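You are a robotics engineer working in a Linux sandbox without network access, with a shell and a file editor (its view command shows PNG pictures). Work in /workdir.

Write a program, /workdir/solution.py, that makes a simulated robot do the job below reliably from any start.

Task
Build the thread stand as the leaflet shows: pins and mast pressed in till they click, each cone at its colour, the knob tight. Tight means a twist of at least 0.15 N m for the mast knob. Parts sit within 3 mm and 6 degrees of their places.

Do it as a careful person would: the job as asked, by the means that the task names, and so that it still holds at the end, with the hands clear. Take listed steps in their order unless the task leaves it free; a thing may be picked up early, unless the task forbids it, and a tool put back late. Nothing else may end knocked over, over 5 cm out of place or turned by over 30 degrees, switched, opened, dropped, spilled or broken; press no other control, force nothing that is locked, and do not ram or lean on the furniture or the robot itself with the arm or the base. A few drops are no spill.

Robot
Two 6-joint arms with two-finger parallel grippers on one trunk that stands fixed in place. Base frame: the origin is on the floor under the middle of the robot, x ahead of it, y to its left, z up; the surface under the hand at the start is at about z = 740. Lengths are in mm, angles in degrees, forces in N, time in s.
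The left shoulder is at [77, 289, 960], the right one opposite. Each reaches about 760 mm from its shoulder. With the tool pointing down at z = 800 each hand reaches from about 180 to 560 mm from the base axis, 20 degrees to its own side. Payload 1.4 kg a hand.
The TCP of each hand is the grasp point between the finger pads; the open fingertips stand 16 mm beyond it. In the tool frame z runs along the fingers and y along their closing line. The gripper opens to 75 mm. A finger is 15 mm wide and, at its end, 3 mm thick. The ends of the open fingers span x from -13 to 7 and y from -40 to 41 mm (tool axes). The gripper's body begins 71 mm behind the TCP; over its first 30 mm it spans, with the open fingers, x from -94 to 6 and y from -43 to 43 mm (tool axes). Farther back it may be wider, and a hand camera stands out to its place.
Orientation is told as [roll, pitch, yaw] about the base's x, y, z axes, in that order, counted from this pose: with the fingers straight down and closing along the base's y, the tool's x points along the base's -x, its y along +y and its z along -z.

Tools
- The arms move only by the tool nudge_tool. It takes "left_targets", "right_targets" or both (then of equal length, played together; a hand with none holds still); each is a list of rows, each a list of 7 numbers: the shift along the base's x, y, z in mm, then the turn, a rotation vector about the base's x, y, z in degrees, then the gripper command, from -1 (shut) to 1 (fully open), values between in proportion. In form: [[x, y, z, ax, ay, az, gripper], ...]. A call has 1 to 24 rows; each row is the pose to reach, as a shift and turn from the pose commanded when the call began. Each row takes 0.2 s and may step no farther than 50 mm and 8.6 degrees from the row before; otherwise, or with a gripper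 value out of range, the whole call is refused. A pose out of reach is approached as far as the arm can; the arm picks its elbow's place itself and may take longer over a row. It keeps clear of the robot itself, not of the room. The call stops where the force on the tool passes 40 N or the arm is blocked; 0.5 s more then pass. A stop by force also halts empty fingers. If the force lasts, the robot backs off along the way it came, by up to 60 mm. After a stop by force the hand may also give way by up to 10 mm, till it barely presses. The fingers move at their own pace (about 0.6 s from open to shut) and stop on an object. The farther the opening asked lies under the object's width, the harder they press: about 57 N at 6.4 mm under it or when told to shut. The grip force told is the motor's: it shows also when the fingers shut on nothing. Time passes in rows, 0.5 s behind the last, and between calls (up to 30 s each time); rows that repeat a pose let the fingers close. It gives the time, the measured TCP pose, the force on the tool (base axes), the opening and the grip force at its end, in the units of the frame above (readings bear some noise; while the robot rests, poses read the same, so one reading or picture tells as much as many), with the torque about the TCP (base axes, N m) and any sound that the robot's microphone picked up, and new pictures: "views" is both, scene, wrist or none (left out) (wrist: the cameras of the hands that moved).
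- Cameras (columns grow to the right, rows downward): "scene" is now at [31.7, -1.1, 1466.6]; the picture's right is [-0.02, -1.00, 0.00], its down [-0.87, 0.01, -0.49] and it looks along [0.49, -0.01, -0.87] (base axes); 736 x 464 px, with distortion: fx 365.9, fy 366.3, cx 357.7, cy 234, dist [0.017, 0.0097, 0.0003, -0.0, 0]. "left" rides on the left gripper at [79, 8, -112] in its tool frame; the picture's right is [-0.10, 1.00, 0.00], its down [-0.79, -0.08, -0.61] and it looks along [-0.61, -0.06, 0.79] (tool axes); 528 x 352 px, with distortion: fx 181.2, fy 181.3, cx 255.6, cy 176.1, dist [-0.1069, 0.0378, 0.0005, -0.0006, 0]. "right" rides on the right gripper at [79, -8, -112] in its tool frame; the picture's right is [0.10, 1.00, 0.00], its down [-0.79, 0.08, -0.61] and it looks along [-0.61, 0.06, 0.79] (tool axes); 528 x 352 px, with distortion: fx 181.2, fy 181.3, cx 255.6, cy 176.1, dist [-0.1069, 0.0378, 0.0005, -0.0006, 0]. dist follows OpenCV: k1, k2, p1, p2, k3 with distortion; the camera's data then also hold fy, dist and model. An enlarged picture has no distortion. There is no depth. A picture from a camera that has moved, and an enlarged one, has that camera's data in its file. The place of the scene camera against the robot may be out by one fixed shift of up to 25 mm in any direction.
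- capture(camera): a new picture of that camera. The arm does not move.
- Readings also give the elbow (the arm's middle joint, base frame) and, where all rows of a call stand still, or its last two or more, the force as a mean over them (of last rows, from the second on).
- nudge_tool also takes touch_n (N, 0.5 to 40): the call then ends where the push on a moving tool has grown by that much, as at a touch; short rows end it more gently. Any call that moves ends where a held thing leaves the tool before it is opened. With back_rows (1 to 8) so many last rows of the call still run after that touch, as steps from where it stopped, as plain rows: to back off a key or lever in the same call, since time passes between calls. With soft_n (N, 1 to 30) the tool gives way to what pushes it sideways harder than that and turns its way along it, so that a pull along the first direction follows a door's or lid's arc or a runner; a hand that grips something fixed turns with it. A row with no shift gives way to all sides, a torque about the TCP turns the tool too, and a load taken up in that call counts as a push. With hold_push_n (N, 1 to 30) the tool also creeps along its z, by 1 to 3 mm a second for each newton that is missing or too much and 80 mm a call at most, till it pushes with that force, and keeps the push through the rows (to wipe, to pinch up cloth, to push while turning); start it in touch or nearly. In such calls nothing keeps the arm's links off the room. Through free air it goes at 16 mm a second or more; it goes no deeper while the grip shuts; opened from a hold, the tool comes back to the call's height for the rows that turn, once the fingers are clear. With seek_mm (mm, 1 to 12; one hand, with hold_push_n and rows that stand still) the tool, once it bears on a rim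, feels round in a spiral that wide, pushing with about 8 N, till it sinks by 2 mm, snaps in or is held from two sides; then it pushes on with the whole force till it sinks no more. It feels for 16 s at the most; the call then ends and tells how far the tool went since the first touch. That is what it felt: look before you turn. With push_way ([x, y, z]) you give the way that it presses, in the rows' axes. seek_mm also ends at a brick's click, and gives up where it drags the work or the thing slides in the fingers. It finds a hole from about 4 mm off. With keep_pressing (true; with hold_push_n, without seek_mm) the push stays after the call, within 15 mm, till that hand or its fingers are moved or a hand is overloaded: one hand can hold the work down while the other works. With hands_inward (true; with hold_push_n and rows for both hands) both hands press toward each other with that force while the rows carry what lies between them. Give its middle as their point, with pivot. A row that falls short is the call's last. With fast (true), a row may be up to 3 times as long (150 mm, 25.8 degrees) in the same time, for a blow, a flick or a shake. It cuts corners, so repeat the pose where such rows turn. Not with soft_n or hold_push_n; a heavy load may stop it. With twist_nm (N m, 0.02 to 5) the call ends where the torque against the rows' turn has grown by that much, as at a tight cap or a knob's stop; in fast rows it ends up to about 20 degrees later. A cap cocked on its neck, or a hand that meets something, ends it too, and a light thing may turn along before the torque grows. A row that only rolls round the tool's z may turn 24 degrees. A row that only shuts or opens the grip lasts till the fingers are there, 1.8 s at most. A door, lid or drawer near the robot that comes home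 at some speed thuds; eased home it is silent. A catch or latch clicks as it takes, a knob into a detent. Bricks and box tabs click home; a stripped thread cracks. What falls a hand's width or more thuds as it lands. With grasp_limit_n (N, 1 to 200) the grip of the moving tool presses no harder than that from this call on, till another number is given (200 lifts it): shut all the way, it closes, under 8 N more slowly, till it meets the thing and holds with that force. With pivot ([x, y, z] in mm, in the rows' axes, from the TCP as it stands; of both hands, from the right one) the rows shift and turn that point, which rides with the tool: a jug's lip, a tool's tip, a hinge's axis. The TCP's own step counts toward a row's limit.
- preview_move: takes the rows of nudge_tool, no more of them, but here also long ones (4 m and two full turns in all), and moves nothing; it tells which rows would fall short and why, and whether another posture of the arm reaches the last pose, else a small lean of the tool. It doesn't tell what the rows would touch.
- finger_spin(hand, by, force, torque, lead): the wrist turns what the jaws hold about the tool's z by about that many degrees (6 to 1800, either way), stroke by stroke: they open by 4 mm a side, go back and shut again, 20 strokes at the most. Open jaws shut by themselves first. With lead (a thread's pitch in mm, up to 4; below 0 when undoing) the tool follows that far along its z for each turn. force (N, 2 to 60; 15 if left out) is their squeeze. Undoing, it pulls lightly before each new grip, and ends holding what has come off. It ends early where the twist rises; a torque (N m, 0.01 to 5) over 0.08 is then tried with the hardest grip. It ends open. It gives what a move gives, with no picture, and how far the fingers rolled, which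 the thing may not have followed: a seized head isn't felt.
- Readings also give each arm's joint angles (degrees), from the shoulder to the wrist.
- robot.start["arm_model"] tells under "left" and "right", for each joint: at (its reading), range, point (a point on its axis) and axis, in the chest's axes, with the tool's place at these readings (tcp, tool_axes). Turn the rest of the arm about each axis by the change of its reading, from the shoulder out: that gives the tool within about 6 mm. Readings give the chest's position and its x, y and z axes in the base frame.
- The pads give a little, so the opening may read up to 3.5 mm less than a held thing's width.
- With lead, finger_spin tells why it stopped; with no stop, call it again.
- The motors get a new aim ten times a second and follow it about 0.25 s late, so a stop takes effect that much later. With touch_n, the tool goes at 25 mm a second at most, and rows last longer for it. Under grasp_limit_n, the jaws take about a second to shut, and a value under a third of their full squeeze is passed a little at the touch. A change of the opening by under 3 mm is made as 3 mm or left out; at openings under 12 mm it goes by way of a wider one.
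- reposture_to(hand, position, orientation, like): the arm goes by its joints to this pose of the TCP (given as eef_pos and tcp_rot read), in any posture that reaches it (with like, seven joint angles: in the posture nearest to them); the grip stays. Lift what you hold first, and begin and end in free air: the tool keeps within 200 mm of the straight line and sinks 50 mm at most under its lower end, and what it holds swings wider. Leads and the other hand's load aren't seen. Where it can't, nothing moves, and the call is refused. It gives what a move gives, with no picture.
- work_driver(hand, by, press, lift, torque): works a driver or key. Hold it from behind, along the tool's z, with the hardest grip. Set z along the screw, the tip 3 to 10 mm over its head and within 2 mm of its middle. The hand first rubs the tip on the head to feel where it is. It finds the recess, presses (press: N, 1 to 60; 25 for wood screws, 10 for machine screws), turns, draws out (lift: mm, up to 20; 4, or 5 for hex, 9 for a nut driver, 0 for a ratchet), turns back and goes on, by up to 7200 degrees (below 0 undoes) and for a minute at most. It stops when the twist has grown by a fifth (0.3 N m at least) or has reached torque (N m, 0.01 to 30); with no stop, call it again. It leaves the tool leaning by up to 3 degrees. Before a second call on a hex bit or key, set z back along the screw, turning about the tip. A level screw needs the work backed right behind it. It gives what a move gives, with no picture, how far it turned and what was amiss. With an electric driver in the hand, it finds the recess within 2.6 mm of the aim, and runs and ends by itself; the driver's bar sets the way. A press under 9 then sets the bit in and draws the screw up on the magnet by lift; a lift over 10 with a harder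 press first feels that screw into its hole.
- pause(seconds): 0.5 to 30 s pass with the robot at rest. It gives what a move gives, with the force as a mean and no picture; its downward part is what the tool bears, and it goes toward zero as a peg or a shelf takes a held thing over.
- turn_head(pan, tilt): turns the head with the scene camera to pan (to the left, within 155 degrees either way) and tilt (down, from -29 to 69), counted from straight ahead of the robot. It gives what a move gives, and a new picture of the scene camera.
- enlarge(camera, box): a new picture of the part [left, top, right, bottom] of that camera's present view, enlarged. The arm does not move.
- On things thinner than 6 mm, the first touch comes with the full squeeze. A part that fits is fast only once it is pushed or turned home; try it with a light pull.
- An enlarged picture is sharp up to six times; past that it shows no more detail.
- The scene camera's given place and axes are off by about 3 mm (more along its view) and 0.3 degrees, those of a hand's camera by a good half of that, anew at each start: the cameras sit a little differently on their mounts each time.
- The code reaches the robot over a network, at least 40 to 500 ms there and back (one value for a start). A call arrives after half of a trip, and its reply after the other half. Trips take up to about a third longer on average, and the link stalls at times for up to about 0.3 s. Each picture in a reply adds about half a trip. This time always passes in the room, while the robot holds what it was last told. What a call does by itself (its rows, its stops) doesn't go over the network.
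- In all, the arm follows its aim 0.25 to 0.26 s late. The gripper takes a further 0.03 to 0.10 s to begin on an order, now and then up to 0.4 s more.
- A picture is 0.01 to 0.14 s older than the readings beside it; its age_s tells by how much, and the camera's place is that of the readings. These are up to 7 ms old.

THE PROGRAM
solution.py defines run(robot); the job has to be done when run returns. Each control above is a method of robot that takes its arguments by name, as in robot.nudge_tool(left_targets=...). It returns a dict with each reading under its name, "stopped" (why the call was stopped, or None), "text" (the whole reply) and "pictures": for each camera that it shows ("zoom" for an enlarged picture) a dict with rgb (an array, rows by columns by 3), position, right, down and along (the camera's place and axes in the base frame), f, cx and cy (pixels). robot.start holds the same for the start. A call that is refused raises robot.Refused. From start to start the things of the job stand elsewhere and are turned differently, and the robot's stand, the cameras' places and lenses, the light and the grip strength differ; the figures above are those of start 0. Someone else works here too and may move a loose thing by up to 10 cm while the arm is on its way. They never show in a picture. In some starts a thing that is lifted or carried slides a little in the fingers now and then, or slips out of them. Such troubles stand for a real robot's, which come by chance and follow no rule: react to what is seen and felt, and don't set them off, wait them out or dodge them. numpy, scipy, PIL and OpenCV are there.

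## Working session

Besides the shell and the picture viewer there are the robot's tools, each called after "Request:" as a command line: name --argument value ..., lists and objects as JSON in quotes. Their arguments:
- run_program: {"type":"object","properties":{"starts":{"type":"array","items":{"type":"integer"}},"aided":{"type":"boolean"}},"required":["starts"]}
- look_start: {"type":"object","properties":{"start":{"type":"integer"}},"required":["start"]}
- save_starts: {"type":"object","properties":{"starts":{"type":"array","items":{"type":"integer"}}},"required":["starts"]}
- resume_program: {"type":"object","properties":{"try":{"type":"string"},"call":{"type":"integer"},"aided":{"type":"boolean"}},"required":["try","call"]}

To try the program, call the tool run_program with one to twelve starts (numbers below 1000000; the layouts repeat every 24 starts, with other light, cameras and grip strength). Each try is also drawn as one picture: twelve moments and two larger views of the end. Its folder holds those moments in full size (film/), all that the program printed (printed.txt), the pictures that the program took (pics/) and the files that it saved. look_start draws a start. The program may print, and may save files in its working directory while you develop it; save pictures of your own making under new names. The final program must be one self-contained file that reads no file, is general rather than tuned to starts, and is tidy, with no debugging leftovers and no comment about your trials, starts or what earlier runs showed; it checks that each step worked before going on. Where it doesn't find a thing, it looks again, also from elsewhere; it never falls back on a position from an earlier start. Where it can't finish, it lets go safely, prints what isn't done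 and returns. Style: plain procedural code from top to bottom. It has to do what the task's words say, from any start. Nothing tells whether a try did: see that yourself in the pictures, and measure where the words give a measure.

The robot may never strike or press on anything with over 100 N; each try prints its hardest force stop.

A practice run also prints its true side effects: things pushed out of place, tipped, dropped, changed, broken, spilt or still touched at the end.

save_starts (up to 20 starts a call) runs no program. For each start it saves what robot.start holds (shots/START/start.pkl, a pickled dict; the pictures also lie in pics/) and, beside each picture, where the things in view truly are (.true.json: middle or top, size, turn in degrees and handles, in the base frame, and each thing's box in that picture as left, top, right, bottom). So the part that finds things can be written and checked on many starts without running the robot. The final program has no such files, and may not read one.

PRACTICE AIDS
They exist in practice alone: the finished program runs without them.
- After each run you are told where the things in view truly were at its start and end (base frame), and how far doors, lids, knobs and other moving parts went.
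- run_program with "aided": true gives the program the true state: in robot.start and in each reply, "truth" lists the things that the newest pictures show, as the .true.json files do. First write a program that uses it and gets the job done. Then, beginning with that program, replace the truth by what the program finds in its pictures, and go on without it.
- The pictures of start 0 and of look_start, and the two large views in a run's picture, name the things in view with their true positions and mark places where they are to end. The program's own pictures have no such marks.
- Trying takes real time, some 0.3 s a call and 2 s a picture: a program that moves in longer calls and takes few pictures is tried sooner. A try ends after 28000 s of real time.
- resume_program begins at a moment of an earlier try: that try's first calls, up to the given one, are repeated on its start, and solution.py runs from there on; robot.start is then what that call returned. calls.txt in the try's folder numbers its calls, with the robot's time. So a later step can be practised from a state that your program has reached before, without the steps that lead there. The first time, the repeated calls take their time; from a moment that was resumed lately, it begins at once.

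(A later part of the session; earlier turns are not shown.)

```bash
cd /workdir/dev; wc -l src/*.py; cat src/80_handling.py
```

```text
   100 src/05_dev.py
   112 src/10_head.py
   208 src/20_arms.py
   161 src/30_cameras.py
   245 src/40_shapes.py
   195 src/50_base.py
   436 src/60_parts.py
   175 src/70_plan.py
   467 src/80_handling.py
   119 src/85_survey.py
   178 src/88_knob.py
   167 src/90_job.py
  2563 total


# ---------------------------------------------------------------- taking and putting

SQUEEZE = {'pin': 200, 'mast': 200, 'bar': 30, 'disc': 8, 'holder': 15, 'cone': 15, 'knob': 20}
AIM = {'pin': .9, 'disc': .9, 'mast': .7, 'bar': .8, 'knob': .6}
STIFFNESS = np.array([300., 430., 260., 20., 20., 20.])  # of the joints, in N m a radian

# The ways through the air: at which height, and how far they are drawn toward the shoulder.
WAYS = ((885, 0), (930, 0), (930, 60), (970, 0), (970, 70), (1020, 0), (1020, 90), (1070, 40), (1070, 140), (1120, 80))

# Where a part is offered to its hole or pin, try after try: so far away from the shoulder, and to the left.
OFFERS = ((0, 0), (0, 0), (1.5, 0), (-1.5, 0), (0, 1.3), (0, -1.3), (2.8, 0), (-2.8, 0))


def within_reach(hand, pose, pull=0., margin=0.):
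    """The pose drawn toward the shoulder by pull; to be in reach by a margin it is drawn further or tilted outward."""
    inward = unit((shoulder(hand) - pose[0]) * [1, 1, 0])
    pulls, tilts = (grid.ravel() for grid in np.meshgrid(np.arange(0, 200, 2.), np.arange(21)))
    turns = np.array([turn(2 * k * np.cross(UP, inward)) for k in range(21)])
    poses = pose[0] + (pull + pulls[:, None]) * inward, turns[tilts] @ pose[1]
    best = np.argmin(pulls + 4 * tilts - 100 * np.minimum(reach_margin(hand, poses), margin))
    return poses[0][best], poses[1][best]


def is_near(a, b, shift, angle):
    step = difference(a, b)
    return length(step[:3]) < shift and length(step[3:]) < angle


def route(hand, corners):
    """Poses from corner to corner, along straight lines of the joints."""
    path = corners[:1]
    for start, end in zip(corners, corners[1:]):
        a, b, step = joints_for(hand, start)[0], joints_for(hand, end)[0], difference(end, start)
        count = 1 + int(max(length(step[:3]) / 32, length(step[3:]) / 6, np.abs(b - a).max() / 9))
        path += [true_of(hand, forward(hand, a + (b - a) * (k + 1) / count)) for k in range(count)]
    return path


def clear_way(hand, goal, margin):
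    """The lowest way to a pose that keeps the arm and its load clear of things, with its corners well in reach."""
    start, best = tool(hand), (-np.inf, None)
    for level, pull in ((0, 0),) * is_near(start, goal, 20, 12) + WAYS:
        corners = [within_reach(hand, raised(end, level - end[0][2]), pull, margin)
                   for end in (start, goal) if level > end[0][2]]
        path = route(hand, [start, *corners, goal])
        poses = stacked(path)
        points, radii = bulk(hand, poses)
        gap = np.minimum(gaps(points, radii, standing_things(), 30.), (points[..., 2] - radii).min(1) - TABLE)
        needed = [gap[k] - 2 + .2 * np.linalg.norm(poses[0] - poses[0][k], axis=1) for k in (0, -1)]
        slack = (gap - np.minimum(np.minimum(*needed), 25)).min()
        if slack > best[0] + 1:
            best = (slack, path[1:])
        if slack >= 0:
            break
    note('travel', hand, level, pull, best[0], len(best[1]))  #DEV
    return best[1]


def travel(hand, goal):
    """Goes to a pose in free air; where the arm falls short on the way, it goes on from there."""
    anchor(hand)
    for margin in (10, 20, 35):
        stopped = move(hand, *clear_way(hand, goal, margin), rest=2)
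        if stopped:
            raise Trouble(f'the {hand} hand was stopped on its way: {stopped}')
        anchor(hand)
        if is_near(tool(hand), goal, 25, 12):
            return
        note('say', 'FELL SHORT', difference(goal, tool(hand)))  #DEV
    raise Trouble(f'the {hand} hand does not get to its place')


def park(hand):
    """Takes a hand to its side, out of the head camera's sight and of the other hand's way."""
    pose = np.array([215., -515. * side_of(hand), 1005.]), leaning(-50 * side_of(hand), 0)
    if length(tool(hand)[0] - pose[0]) > 40:
        travel(hand, pose)


def calibrate(hand):
    """Looks at the base in three postures, to learn the errors of an arm's readings."""
    fingers = []
    for x, y, z, yaw, tilt in ((-170, -50, 200, 0, 15), (-130, 10, 140, -25, 30), (-120, -110, 130, 25, 35)):
        place = on_base(x, y * side_of(hand), z)[0]
        travel(hand, within_reach(hand, (place, leaning(heading(place - shoulder(hand)) + yaw * side_of(hand), tilt))))
        find_mount(hand, fingers)
        view = locate(hand)
        if hand not in S['grey'] and view['located']:
            balance(view)
    if hand not in S['grey']:
        raise Trouble(f'the {hand} camera does not find the base')
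    park(hand)


def lower(hand, goal, point=(0, 0, 0), touch=9.):
    """Takes a point of the tool gently down as for a pose; returns how much is left, and whether it touched."""
    goal = shifted(tool(hand), miss_of(hand, goal, point))
    for _ in range(4):
        before = tool(hand)[0][2]
        stopped = move(hand, goal, shift=5., touch_n=touch)
        left = -miss_of(hand, goal, point)[2]
        if not stopped or left < 1.5 or before - tool(hand)[0][2] < 1.5 or S[hand]['lost']:
            break
    return left, bool(stopped)


def lift(hand, height, pace=16.):
    """Takes the tool straight up, as far as its reach allows; returns why it stopped."""
    poses = [within_reach(hand, raised(tool(hand), share * height)) for share in (.3, .6, 1)]
    return move(hand, *poses, shift=pace, rest=0)


def holds_something(hand):
    thing = S[hand]['holds']
    return thing is not None and not S[hand]['lost'] and thing['width'] - 6 < opening(hand) < thing['width'] + 5


def check_hold(hand):
    if not holds_something(hand):
        raise Trouble(f'the {S[hand]["holds"]["kind"]} is not between the fingers')


def depth_play(view, point, spread):
    """The play of a camera that is unsure only of how far away a point is."""
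    ray = unit(point - view['pose'][0])
    return .01 * EYE3 + spread ** 2 * np.outer(ray, ray)


def ways_to_slip(thing, place, axes):
    """How a thing may have moved in the fingers: groups of poses, each with shifts to try, the likelier first.

    From the hand a slide of a pin or the mast looks like a swivel; but these swivel far only when they are bumped.
    """
    pose, pads, still = thing['pose'], place + 7 * axes[:, 2], np.zeros((1, 3))

    def swivelled(count, pace):
        return [compose((pads, turn(k * pace * axes[:, 1])), shifted(pose, -pads)) for k in range(-count, count + 1)]

    if thing['kind'] not in STEEL:
        slides = np.array([(x, 0, z) for x in range(-14, 15, 2) for z in range(-14, 15, 2)]) @ axes.T
        return [(swivelled(8, min(7.5, 160 / size_of(thing['kind']))), slides)]
    pace = 80 / length(pose[0] - pads)
    groups = [[shifted(pose, slide * pose[1][:, 2]) for slide in np.arange(-33, 20, 1.5)], swivelled(32, pace)]
    return [(starts, still) for starts in (swivelled(2, pace), *groups[::-1 if thing['bumped'] else 1])]


def measure_held(hand, loaded=False):
    """Finds how a thing lies in the fingers, where it may have slid and swivelled; returns whether it was seen.

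    The hand's camera cannot well tell how far away it is, so the head's camera looks too.
    """
    thing = S[hand]['holds']
    located = locate(hand, loaded)['located']
    frame = tool(hand)
    thing['pose'] = pose = held_pose(hand)
    hull = np.vstack([hull_of(thing), point_of(thing, -25 * (thing['kind'] in STEEL))])
    hull = hull[np.linalg.norm(hull - pose[0], axis=1) < 95]
    views = [close_up(hand, hull, 16)]
    plays = [depth_play(views[0], pose[0], 2.)]
    if located and not loaded:
        views.append(head_view(hull, 30))
        plays.append(.4 * EYE3)
    note('before', 'held', thing, views)  #DEV
    fits = []
    for starts, slides in ways_to_slip(thing, *frame):
        share = refit(thing, views, plays, starts, slides, (2, 1, 2, .7, 3, .7), frame)
        fits.append((share, thing['pose']))
        thing['pose'] = pose
        if share > .75:
            break
    share, thing['pose'] = max(fits, key=lambda fit: fit[0])
    note('after', 'held', thing, views, share, hand)  #DEV
    note('say', 'groups', [round(fit[0], 2) for fit in fits]) if len(fits) > 1 else None  #DEV
    thing['in_hand'] = compose(inverse(frame), thing['pose'])
    return share >= FAIR


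def gauge(hand):
    """The true pose of a held thing that may bear on something, which bends the arm more than its readings tell."""
    arm, thing = S[hand], S[hand]['holds']
    unloaded = arm['errors'], arm['doubt'], thing['in_hand']
    if thing['kind'] in STEEL:
        locate(hand, True)
    else:
        measure_held(hand, True)
    pose = held_pose(hand)
    note('look', hand, thing)  #DEV
    arm['errors'], arm['doubt'], thing['in_hand'] = unloaded
    return pose


def fingertips(pose, width=0.):
    """The height of the fingers' lowest point at a pose."""
    return (np.vstack(finger_points(width)) @ pose[1][2]).min() + pose[0][2]


def height_over(thing, pose):
    """How far the tool has to rise from a grasp till its fingers are well above the thing."""
    return max(hull_of(thing)[:, 2].max() - fingertips(pose) + 10, 28.)


def leanings(thing):
    """Poses of a fallen thing that look alike to the head camera: it may lean or lie on something."""
    middle, size = middle_of(thing), size_of(thing['kind'])
    ray = unit(S['overview']['pose'][0] - middle)
    across = unit(np.cross(ray, thing['pose'][1][:, 1 if thing['kind'] == 'bar' else 2]))
    pace = min(250 / size, 10)
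    turns = [turn(pace * (pitch * across + .8 * yaw * UP)) for pitch in range(-int(20 / pace), int(20 / pace) + 1)
             for yaw in (-1, 0, 1)]
    return [compose((middle + rise * ray, turned), shifted(thing['pose'], -middle))
            for rise in np.arange(0, min(size / 2, 36), 7.) for turned in turns]


def has_fallen(thing):
    return abs(thing['pose'][1][2, 2]) < .98 or (thing['kind'] == 'bar' and thing['handled'])


def sight(hand, thing):
    """Makes a thing's pose exact in a close-up of a hand's camera."""
    depth = 3. if locate(hand)['located'] else 1.
    view, middle = close_up(hand, hull_of(thing), 18), middle_of(thing)
    starts, lean = (leanings(thing), 4.) if has_fallen(thing) else ([thing['pose']], 1.5)
    slides = np.array(list(itertools.product(np.arange(-9, 9.1, 1.5), repeat=2))) @ view['pose'][1][:, :2].T
    note('before', 'take', thing, [view])  #DEV
    share = refit(thing, [view], [depth_play(view, middle, depth)], starts, slides, (2.5, 2.5, 1.5, lean, lean, 3))
    note('after', 'take', thing, [view], share, hand)  #DEV
    if share < FAIR:
        thing['missed_at'] = middle
        raise Trouble(f'the {thing["kind"]} is not where it was')


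def take(step):
    """Takes a thing as planned and lifts it free."""
    hand, thing = step['hand'], step['thing']
    kind, planned = thing['kind'], compose(inverse(step['take']), thing['pose'])
    rise = height_over(thing, step['take'])
    S[hand].update(grip=grip_for(step['width'] + 2 * SPARE), lost=False)
    travel(hand, within_reach(hand, raised(step['take'], rise + 20 * has_fallen(thing))))
    sight(hand, thing)
    grasp = compose(thing['pose'], inverse(planned))
    settle(hand, within_reach(hand, raised(grasp, rise - 5)), 2.)
    left, touched = lower(hand, grasp)
    if left > 5 or is_hindered():
        raise Trouble(f'the hand met something on its way down to the {kind}')
    settle(hand, raised(grasp, left + 1.5) if touched else grasp, 1.2)
    set_opening(hand, 0, grasp_limit_n=SQUEEZE[kind])
    slip = difference(compose(inverse(tool(hand)), thing['pose']), planned) * [1, 0, 1, 0, 1, 0]
    if not thing['handled']:
        thing['first'] = thing['pose']
        S['vacant'] *= cv2.erode(uncovered(S['overview'], [thing]), np.ones((5, 5)))
    thing.update(in_hand=displaced(planned, slip), width=step['width'], home=False, handled=True, bumped=False)
    if kind == 'mast' and abs(opening(hand) + 1 - thing['width']) > 2:  # It lay on another side than it seemed to.
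        thing.update(in_hand=compose(thing['in_hand'], (np.zeros(3), about_z(90))), width=24 - thing['width'])
    step['origin'], S[hand]['holds'] = thing['pose'], thing
    note('state', hand, 'shut', grasp)  #DEV
    check_hold(hand)
    stopped = move(hand, raised(tool(hand), way_out(thing, thing['pose']) + 4), shift=8., rest=0)
    if stopped or lift(hand, 22):
        raise Trouble(f'the {kind} did not come up with the fingers')


def release(hand):
    """Opens the fingers and takes them up."""
    thing = S[hand]['holds']
    set_opening(hand, min(opening(hand), thing['width'] + 5) + 2 * SPARE - 1, grasp_limit_n=200)
    S[hand]['holds'] = None
    lift(hand, height_over(thing, tool(hand)) + (0 if thing['kind'] in STEEL else way_out(thing, thing['pose']) / 2))


def press(hand, seat):
    """Pushes a held pin or mast down from its seat's pose, harder and harder, till it clicks.

    The soft joints give way to the push, so each is commanded further by as much as it will give.
    """
    angles = joints_for(hand, seat)[0]
    give = np.degrees(np.degrees(-joint_slopes(hand, angles, S[hand]['holds']['in_hand'][0])[2]) / 1000 / STIFFNESS)
    for force in range(2, 60, 6):
        stopped = 'snap' in S['heard'] or drive(hand, [angles + force * give], rest=2)['stopped']
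        note('press', hand, force, seat, give)  #DEV
        if stopped or tool(hand)[0][2] < seat[0][2] - 11:
            break
    drive(hand, [angles + 3 * give], rest=2)
    note('press', hand, 'eased', seat, give)  #DEV
    return 'snap' in S['heard']


def is_caught(hand):
    """Tries with a light pull whether the held thing is fast; a longer pull would lift the whole stand."""
    before = tool(hand)
    move(hand, raised(before, 10), shift=3., rest=3)
    caught = tool(hand)[0][2] - before[0][2] < 6 and not is_hindered()
    note('say', 'PULL', tool(hand)[0] - before[0], S['reading'][hand + '_force'], caught)  #DEV
    if caught:
        move(hand, before, shift=3.)
    return caught


def dip(hand, mouth):
    """Lines the held thing up over its hole or pin and dips it in; returns whether it went in.

    The shoulder dips it in alone, as the other joints would stick and jerk.
    """
    thing = S[hand]['holds']
    kind, foot = thing['kind'], thing['in_hand'][0]
    way = joint_slopes(hand, read_angles(hand), foot)[:, 1]
    along = way / way[2]
    settle(hand, shifted(mouth, 3.5 * along), AIM.get(kind, 1.3), foot, along)
    command, depth = joints(hand, S[hand]['command'])[0], 4.5 - miss_of(hand, mouth, foot)[2]
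    ahead = command[1] - read_angles(hand)[1]
    steps = np.linspace(.4, 1, 3) * (JOINT_PLAY[1] - ahead - depth / way[2])
    drive(hand, [command + [0, step, 0, 0, 0, 0] for step in steps])
    note('say', 'dipped', miss_of(hand, mouth, foot), S['reading'][hand + '_force'])  #DEV
    if kind != 'knob':
        move(hand, shifted(tool(hand), miss_of(hand, raised(mouth, -8), foot)), shift=2.)
    check_hold(hand)
    place, axes = gauge(hand)
    miss = compose(mouth, thing['in_hand'])[0] - place
    note('say', 'dip', miss, 'read', miss_of(hand, mouth, foot), 'tilt', np.degrees(np.arccos(min(axes[2, 2], 1))), S['reading'][hand + '_force'])  #DEV
    if kind == 'knob':
        if miss[2] > 1.5 and length(miss[:2]) < 2.2 and axes[2, 2] > .985 and thing.setdefault('pulls', []).append(1) is None and len(thing['pulls']) > 2: return True  #DEV
        return is_caught(hand)
    level = axes[2, 2] > (.9 if kind == 'disc' and length(miss[:2]) < 4 else .985)
    if kind in STEEL and level and miss[2] < -1.5 and S['reading'][hand + '_force'][2] > 8:
        # Its foot already stands beside the hole, so it lies farther along the camera's line of sight.
        ray = foot - S[hand]['mount'][0]
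        thing['in_hand'] = shifted(thing['in_hand'], ray * miss[2] / (tool(hand)[1] @ ray)[2])
        note('say', 'foot is lower', miss[2])  #DEV
    return (miss[2] > 4 and level) or 'snap' in S['heard']


def set_down(hand, goal, entry, last):
    """Lowers the held thing, over its pin or into its hole if it has one; returns whether it got there."""
    thing = S[hand]['holds']
    kind, foot, seat = thing['kind'], thing['in_hand'][0], compose(goal, thing['in_hand'])[0][2]
    S['heard'] = ''
    if not entry or kind == 'cone':
        settle(hand, raised(goal, entry + 5), 1.5, foot)
    elif not dip(hand, raised(goal, entry)):
        return False
    if kind in STEEL and entry:
        if entry > SOCKET + 1:
            lower(hand, raised(goal, 2), foot, 6.)
        return not last or press(hand, goal)
    if kind == 'knob' and last:
        return True
    if kind == 'bar' and last:
        lower(hand, raised(goal, -1), foot, 6.)
        above = gauge(hand)[0][2] - seat
        note('say', 'bar above its seat', above)  #DEV
        return above < 2.3
    if kind == 'cone' and last:
        if lower(hand, raised(goal, 6), foot)[0] > 5:
            return False
        locate(hand)
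        settle(hand, raised(goal, 3), .6, foot)
        note('state', hand, 'lowered', goal)  #DEV
        return True
    threaded = entry and kind in ('disc', 'holder')
    left, _ = lower(hand, raised(goal, max(0., seat + 1.5 - fingertips(goal, opening(hand))) if threaded else 0.), foot)
    note('state', hand, 'lowered', goal)  #DEV
    return left < (entry - 15 if threaded else 8)


def aim(step):
    """The tool's pose that has the held thing at its place, however it lies in the fingers by now."""
    hand, thing, (place, axes) = step['hand'], step['thing'], step['place']
    now = step['give'][1] @ thing['in_hand'][1]
    if is_round(thing['kind']):
        axes = swing(now[:, 2], axes[:, 2]) @ now
    else:
        axes = max(twins(thing['kind'], (place, axes))[1], key=lambda twin: (twin * now).sum())
    pose = compose((place, axes), inverse(thing['in_hand']))
    if not is_near(pose, step['give'], 8, 10):
        hold = stacked([inverse(thing['in_hand'])]), np.array([thing['width']])
        costs, tools = grasp_costs(hand, thing, step['place'], step['last'], hold)
        note('say', 'replan', difference(pose, step['give']), costs)  #DEV
        if not np.isfinite(costs[0]):
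            raise Trouble(f'the {thing["kind"]} lies badly in the fingers')
        pose = step['give'] = tools[0][0], tools[1][0]
    return pose


def hover(step, height):
    """Brings the held thing over its place and measures it there; returns whether it was seen."""
    hand = step['hand']
    for _ in range(3):
        goal = aim(step)
        travel(hand, within_reach(hand, raised(goal, height)))
        check_hold(hand)
        seen = measure_held(hand)
        if is_near(aim(step), goal, 12, 12):
            return seen
    raise Trouble(f'the {step["thing"]["kind"]} does not stay put in the fingers')


def put(step):
    """Brings the held thing to its place and lets it go."""
    hand, thing = step['hand'], step['thing']
    entry, unseen = way_out(thing, step['place']), 0
    for ahead, aside in OFFERS if entry else OFFERS[:2]:
        unseen += not hover(step, entry + 20)
        if unseen > 1:
            break
        goal = shifted(aim(step), about_z(heading(step['place'][0] - shoulder(hand))) @ [ahead, aside, 0])
        note('say', 'offer', ahead, aside)  #DEV
        if move(hand, raised(goal, entry + 7), shift=8., rest=2):
            raise Trouble(f'the {thing["kind"]} met something or slipped')
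        locate(hand)
        if set_down(hand, goal, entry, step['last']):
            check_hold(hand)
            felt = step['last'] and thing['kind'] not in ('cone', 'knob')
            thing.update(pose=step['place'], last_seen=step['place'][0], home=felt or 'snap' in S['heard'],
                         placings=thing['placings'] + step['last'])
            release(hand)
            return
        check_hold(hand)
        thing['bumped'] = True
        lift(hand, goal[0][2] + entry + 20 - tool(hand)[0][2], 8.)
    raise Trouble(f'the {thing["kind"]} does not go into its place')


def let_go(hand):
    """Opens the fingers where they are and takes them up."""
    width = opening(hand) if S[hand]['holds'] is None else S[hand]['holds']['width']
    S[hand]['holds'] = None
    set_opening(hand, max(width, opening(hand)) + 2 * SPARE, grasp_limit_n=200)
    lift(hand, 60)


def lay_down(hand):
    """Lowers the held thing to a free spot of the mat, just as it lies in the fingers."""
    thing = S[hand]['holds']
    spots = [place for place, _ in free_places(dict(thing, kind='disc'), False)]
    spot = min(spots, key=lambda place: abs(length((place - shoulder(hand))[:2]) - 350), default=tool(hand)[0])
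    axes = leaning(heading(spot - shoulder(hand)), 20)
    hull = hull_of(dict(thing, pose=held_pose(hand, (np.zeros(3), axes))))
    low = min(hull[:, 2].min(), fingertips((np.zeros(3), axes)))
    goal = np.r_[(spot - hull.mean(0))[:2], ground(spot) + 1 - low], axes
    travel(hand, within_reach(hand, raised(goal, 40)))
    lower(hand, within_reach(hand, goal))
    thing['pose'] = held_pose(hand)


def recover(step):
    """After something went wrong, puts down what the hand still holds and leaves the hand in free air."""
    hand, thing = step['hand'], step['thing']
    thing.update(failures=thing['failures'] + [step['choice']], last_seen=tool(hand)[0])
    places = [step['origin']]
    if holds_something(hand) and thing['kind'] != 'bar':
        places += [place for lying in range(1 + (thing['kind'] != 'disc')) for place in free_places(thing, lying)]
    tries = 0
    for place in places:
        way = dict(step, give=step['take'], place=place, last=False)
        with contextlib.suppress(Trouble, S['robot'].Refused):
            if holds_something(hand) and tries < 3:
                aim(way)
                tries += 1
                note('say', 'putting back', place[0] - S['base'][0])  #DEV
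                put(way)
                return
    with contextlib.suppress(Trouble, S['robot'].Refused):
        if holds_something(hand):
            note('say', 'laying down')  #DEV
            lay_down(hand)
    let_go(hand)
```

```bash
cd /workdir/dev; cat src/88_knob.py; cat src/90_job.py
```

```text
# ---------------------------------------------------------------- the guide bar and the knob

KNOB_SEAT, KNOB_THREAD, KNOB_WIDTH = 156.3, 5.5, 25.
KNOB_CLEAR = 45.  # the opening at which the fingers pass round the knob
TIGHT = .3  # N m, twice what is asked


def part(kind):
    return next(thing for thing in S['parts'] if thing['kind'] == kind)


def bar_seat():
    return on_base(0, 0, KNOB_SEAT - height_of('bar'))


def bar_turn():
    """How far the head camera sees the guide bar turned from its place, as the play on the mast allows."""
    bar, (place, axes) = part('bar'), bar_seat()
    view = close_up('scene', hull_of(bar), 30)
    starts = [(place, about_z(yaw) @ axes) for yaw in range(-12, 13, 2)]
    share = refit(bar, [view], (), starts, np.zeros((1, 3)), (1, 1, .2, .3, .3, 1.5))
    yaw = wrapped(heading(bar['pose'][1][:, 0]) - heading(axes[:, 0]), 180)
    note('say', 'bar turn', yaw, share, bar['pose'][0] - place)  #DEV
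    note('view', 'bar', view, [bar])  #DEV
    if share < FAIR:
        raise Trouble('the guide bar is not in its place')
    return yaw


def straighten_bar(limit):
    """If the guide bar is turned by more than a limit, pushes its nearer end in line."""
    yaw = bar_turn()
    if abs(yaw) < limit:
        return
    spot, ahead = on_base(-9, 110 * np.sign(yaw), KNOB_SEAT - 5)[0], S['base'][1][:, 0]
    ways = []
    for hand, swerve, tilt in itertools.product(HANDS, range(-40, 41, 10), (30, 40, 50)):
        axes = leaning(heading(ahead) + swerve, tilt)
        poses = [(spot - axes @ [-9, 0, 16] - back * ahead + up * UP, axes) for back, up in ((30, 35), (30, 0), (0, 0))]
        ways.append((min(reach_margin(hand, stacked(poses)).min(), 25) - abs(swerve) / 4 - tilt / 5, hand, poses))
    _, hand, (above, behind, pushed) = max(ways, key=lambda way: way[0])
    S[hand]['grip'] = grip_for(2)
    travel(hand, above)
    locate(hand)
    settle(hand, behind, 1.5)
    locate(hand)
    move(hand, pushed, shift=3., rest=2)
    note('state', hand, 'pushed the bar', pushed)  #DEV
    move(hand, behind, above, shift=10.)
    park(hand)
    bar_turn()  #DEV


def longest_stroke():
    """The hand that can best turn the seated knob, and the tool's poses along a clockwise stroke.

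    A tilted hand has the lowest corner of its pads at the foot of the knob's rim, so that they bear on all of it.
    """
    turns = np.array([about_z(yaw) for yaw in range(360, -360, -6)])
    seats = (np.tile(on_base(0, 0, KNOB_SEAT)[0], (len(turns), 1)), turns)
    best = (-np.inf, None, None)
    for hand, tilt in itertools.product(HANDS, range(0, 46, 5)):
        axes = leaning(0, tilt)
        poses = compose(seats, ([-7 * np.cos(np.radians(2 * tilt)), 0, 6.5] - axes @ [5, 0, 16], axes))
        free = np.minimum(reach_margin(hand, poses), reach_margin(hand, raised(poses, 30))) > 10
        if free.any():
            points, radii = arm_points(hand, (poses[0][free], poses[1][free]), np.full(free.sum(), KNOB_CLEAR))
            free[free] = gaps(points, radii, S['fixed'], 20.) > 15
        first, last = max(np.flatnonzero(np.diff(np.r_[0, free, 0])).reshape(-1, 2), key=np.ptp, default=(0, 0))
        spare = max(0, last - first - 26) // 2
        first, last = first + spare, last - spare
        if 6 * (last - first) - tilt > best[0] and last - first > 4:
            best = (6 * (last - first) - tilt, hand, [(poses[0][k], poses[1][k]) for k in range(first, last)])
    if best[1] is None:
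        raise Trouble('no hand can turn the knob')
    return best[1:]


def nearest_of(hand, stroke):
    return int(np.argmin([length(difference(tool(hand), pose)[3:]) for pose in stroke]))


def go_over_knob(hand, stroke, height):
    """Brings the open hand over the knob, and learns its errors at both ends of a stroke."""
    S[hand]['grip'] = grip_for(KNOB_CLEAR)
    for end in (stroke[-1], stroke[0]):
        travel(hand, raised(end, height + 28))
        locate(hand)


def leave_knob(hand):
    set_opening(hand, KNOB_CLEAR, grasp_limit_n=200)
    lift(hand, 30, 10.)
    park(hand)


def grip_knob(hand, stroke, force):
    """Goes back over the knob to the start of a stroke and shuts the fingers; returns whether they hold the knob."""
    for _ in range(2):
        set_opening(hand, KNOB_CLEAR)
        move(hand, *[raised(pose, 18) for pose in stroke[nearest_of(hand, stroke)::-1]], shift=12., rest=2)
        locate(hand)
        settle(hand, raised(stroke[0], 15), 2.)
        left, touched = lower(hand, stroke[0])
        if left < 5:
            settle(hand, raised(stroke[0], left + 1.5) if touched else stroke[0], 1.2)
            set_opening(hand, 0, grasp_limit_n=force)
            note('state', hand, 'shut', stroke[0])  #DEV
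            if abs(opening(hand) - KNOB_WIDTH) < 4:
                return True
    return False


def twist(hand):
    return S['reading'][hand + '_ft_torque'][2]


def tighten(hand, stroke, friction):
    """Grips the knob anew and turns it on in small steps; returns whether it came tight within that stroke."""
    for pose in rows_to(stroke[0], stroke[-1], angle=3.1) if grip_knob(hand, stroke, 45) else ():
        drive(hand, [joints_for(hand, pose)[0]])
        note('state', hand, f'tighten {friction}', pose)  #DEV
        if twist(hand) - friction > TIGHT or abs(opening(hand) - KNOB_WIDTH) > 4:
            return abs(opening(hand) - KNOB_WIDTH) <= 4
    return False


def screw(height):
    """Screws the knob down from a height, stroke by stroke; returns whether it came tight in two grips running.

    The poses of a stroke lie 6 degrees apart, and the thread's pitch is 1 mm.
    """
    hand, seated = longest_stroke()
    go_over_knob(hand, seated, height)
    frictions, tight = [], False
    for _ in range(int(60 * (height + 2) / (len(seated) - 1)) + 4):
        stroke = [raised(pose, max(height, 0) - k / 40) for k, pose in enumerate(seated)]
        if not grip_knob(hand, stroke, 30):
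            break
        stopped = move(hand, *stroke[1:], twist_nm=.2)
        height -= nearest_of(hand, stroke) / 60
        note('state', hand, f'stroke {height:.1f}', stroke[nearest_of(hand, stroke)])  #DEV
        friction = max(np.median(frictions or [.1]), 0)
        if stopped or height < -1.2 or (height < 1 and twist(hand) - friction > .15):
            tight = tighten(hand, stroke[:6], friction) and tighten(hand, stroke[:5], friction)
        elif height > 1:
            frictions.append(twist(hand))
        if tight:
            break
    leave_knob(hand)
    return tight


def slacken():
    """Undoes the seated knob by part of a turn, which frees the guide bar."""
    hand, seated = longest_stroke()
    stroke = seated[:13][::-1]
    go_over_knob(hand, stroke, 0.)
    if grip_knob(hand, stroke, 60):
        move(hand, *stroke[1:])
        note('state', hand, 'slackened', stroke[-1])  #DEV
    leave_knob(hand)


def knob_height():
    """How far above its seat the head camera sees the knob; None if it is not on the mast."""
    knob, view = part('knob'), close_up('scene', on_base(0, 0, KNOB_SEAT + 12)[0], 50)
    best = (.62, None)
    for height in (0, 2, 4, 6):
        knob['pose'] = on_base(0, 0, KNOB_SEAT + height)
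        score, _ = score_fit(view, knob, (.3, 1, 2, .3, .3, .1), 2.5)
        if score > best[0]:
            best = (score, knob['pose'][0][2] - DECK - KNOB_SEAT)
    note('say', 'knob height', *best)  #DEV
    knob['pose'] = None if best[1] is None else on_base(0, 0, KNOB_SEAT + best[1])
    return best[1]


# ---------------------------------------------------------------- the job

def is_known(thing):
    """Whether a thing is surely found; after a fruitless hunt a fair find has to do."""
    return thing['pose'] is not None and (thing['score'] > SURE or thing['home'] or thing['hunts'] > 0)


def is_astray(thing):
    """Whether a thing is not seen since it left the hand, or is seen just where the hand's camera has missed it."""
    if not is_known(thing):
        return thing['handled']
    return thing['missed_at'] is not None and length(middle_of(thing) - thing['missed_at']) < 12


def is_at(thing, goal):
    """Whether a thing is at a goal: pins and mast count only once they have clicked.

    Only a cone has so much play on its pin that it can sit badly; it is set down anew unless it is well centred.
    """
    if not is_known(thing) or not is_upright(thing) or (thing['kind'] in STEEL and not thing['home']):
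        return False
    miss = thing['pose'][0] - goal[0]
    limit = {'cone': 2.3 + .15 * thing['placings'], 'bar': 3.5, 'knob': 3.5}.get(thing['kind'], 8)
    return length(miss[:2]) < limit and abs(miss[2]) < 7


def choose(parts, goals):
    """The cheapest next move; strays on the base go first, and goals that are listed first are preferred."""
    strays = [thing for thing in parts if ground(middle_of(thing)) == DECK]
    best, limit = None, np.inf
    for group in (strays, parts):
        for rank, (colour, goal) in enumerate(goals):
            for thing in sorted(group, key=lambda thing: not is_upright(thing)):
                if thing.get('colour') == colour and (colour or rank == 0 or best is None):
                    step = plan(thing, goal, limit - 1.5 * rank)
                    if step is not None:
                        best, limit = step, step['cost'] + 1.5 * rank
        if best is not None:
            break
    return best


def assemble(kind, goals):
    """Brings parts of a kind to their goals, each of which is a colour (or None) and a pose."""
    for thing in S['parts']:
        if thing['kind'] == kind and thing['done']:
            thing.update(done=False, exact=False, seen=None)
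    for _ in range(5 * len(goals) + 8):
        survey(kind)
        parts = [thing for thing in S['parts'] if thing['kind'] == kind]
        for thing, (colour, goal) in itertools.product(parts, goals):
            if not thing['done'] and thing.get('colour') == colour and is_at(thing, goal):
                note('say', 'DONE', tint_of(thing), thing['pose'][0] - goal[0])  #DEV
                thing.update(done=True, pose=goal)
                goals = [entry for entry in goals if entry[1] is not goal]
        if not goals:
            return
        parts = [thing for thing in parts if not thing['done']]
        astray = [thing for thing in parts if is_astray(thing) and not thing['hunts']]
        step = None if astray else choose([thing for thing in parts if is_known(thing)], goals)
        if step is None:
            thing = min(astray or parts, key=lambda thing: (is_known(thing), thing['hunts']))
            thing['hunts'] += 1
            if thing['hunts'] > 2:
                raise Trouble(f'a {kind} is out of reach' if is_known(thing) else f'a {kind} is not to be found')
            note('say', 'HUNT', tint_of(thing))  #DEV
            hunt(thing)
            continue
        note('plan', step)  #DEV
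        try:
            take(step)
            put(step)
        except (Trouble, S['robot'].Refused) as trouble:
            note('say', 'TROUBLE', trouble)  #DEV
            recover(step)
        step['thing'].update(exact=False, seen=None, hunts=0)
    raise Trouble(f'a {kind} is not in its place')


def begin(robot):
    S.clear()
    S.update(robot=robot, reading=robot.start, fixed=[], parts=[], grey={}, heard='', vacant=1.)
    S['robot'] = Spy(robot)  #DEV
    start_arms()
    body = [dict(kind='chest', pose=((shoulder('left') + shoulder('right')) / 2 - [32, 0, 180], EYE3))]
    body += [dict(kind='shoulder', pose=(shoulder(hand) - 100 * UP, EYE3)) for hand in HANDS]
    S['fixed'] += body
    for hand in HANDS:
        place, axes = tool(hand)
        move(hand, (np.r_[place[0] - 20, place[1], 1005], axes))
        park(hand)
    find_base()
    S['fixed'] += [dict(kind=kind) for kind in FIXTURES]
    S['parts'] = [dict(kind='cone', colour=colour) for colour in COLOURS]
    S['parts'] += [dict(kind=kind) for kind in ['knob', 'bar'] + ['disc'] * 4 + ['mast'] + ['pin'] * 4 + ['holder'] * 4]
    for thing in S['fixed'][-3:] + S['parts']:
        thing.update(pose=None, first=None, exact=False, seen=None, score=0., last_seen=None, missed_at=None,
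                     handled=False, home=False, done=False, failures=[], hunts=0, placings=0)
    survey(None)
    for thing, (kind, prop, y) in itertools.product(S['parts'], PROPS):
        if thing['kind'] == kind and thing['pose'] is not None:
            S['fixed'].append(dict(kind=prop, pose=compose(thing['pose'], ((0, y, -PEDESTAL), EYE3))))
    for hand in HANDS:
        calibrate(hand)
    for piece in body:
        piece['pose'] = shifted(piece['pose'], np.mean([S[hand]['errors'][6:9] for hand in HANDS], 0))


def fasten_knob():
    """Sets the knob on the mast and screws it tight over a guide bar that is in line."""
    height = None
    for _ in range(5):
        if height is None:
            assemble('knob', [(None, on_base(0, 0, KNOB_SEAT + KNOB_THREAD))])
            height = KNOB_THREAD
        straighten_bar(2.5)
        tight = screw(height)
        height = knob_height()
        if height is not None and height < 2:
            if abs(bar_turn()) > 4.5:
                slacken()
            elif tight:
                return
    raise Trouble('the knob does not come tight over a straight guide bar')


def check_cones():
    """Looks once more at the cones, which cover the other parts."""
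    for thing in S['parts']:
        if thing['kind'] == 'cone':
            place = thing['pose'][0]
            inspect(thing)
            if not is_known(thing) or not is_upright(thing) or length(thing['pose'][0] - place) > 3:
                raise Trouble(f'the {thing["colour"]} cone is no longer in its place')


def run(robot):
    left = ['pins', 'felt discs', 'holders', 'cones', 'mast', 'guide bar', 'knob', 'last check']
    try:
        begin(robot)
        holes = [on_base(0, y) for y in PIN_HOLES]
        felts = [raised(hole, height_of('disc')) for hole in holes]
        cones = list(zip(S['labels'], felts))[::-1]
        for kind, goals in (('pin', [(None, raised(hole, -SOCKET)) for hole in holes]),
                            ('disc', [(None, hole) for hole in holes[::-1]]),
                            ('holder', [(None, felt) for felt in felts]),
                            ('cone', cones),
                            ('mast', [(None, on_base(0, 0, -SOCKET))]),
                            ('bar', [(None, bar_seat())])):
            if kind in ('mast', 'bar'):
                assemble('cone', cones)  # A cone that has moved can be set right only before the bar is on.
            assemble(kind, goals)
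            left.pop(0)
        fasten_knob()
        left.pop(0)
        check_cones()
        print('The thread stand is built.')
    except (Trouble, robot.Refused) as trouble:
        for hand in HANDS:
            with contextlib.suppress(Trouble, robot.Refused):
                if S[hand]['holds'] is not None:
                    let_go(hand)
                park(hand)
        print(f'Stopped: {trouble}. Not done: {", ".join(left)}.')
        note('say', 'STOPPED', trouble, left)  #DEV
```

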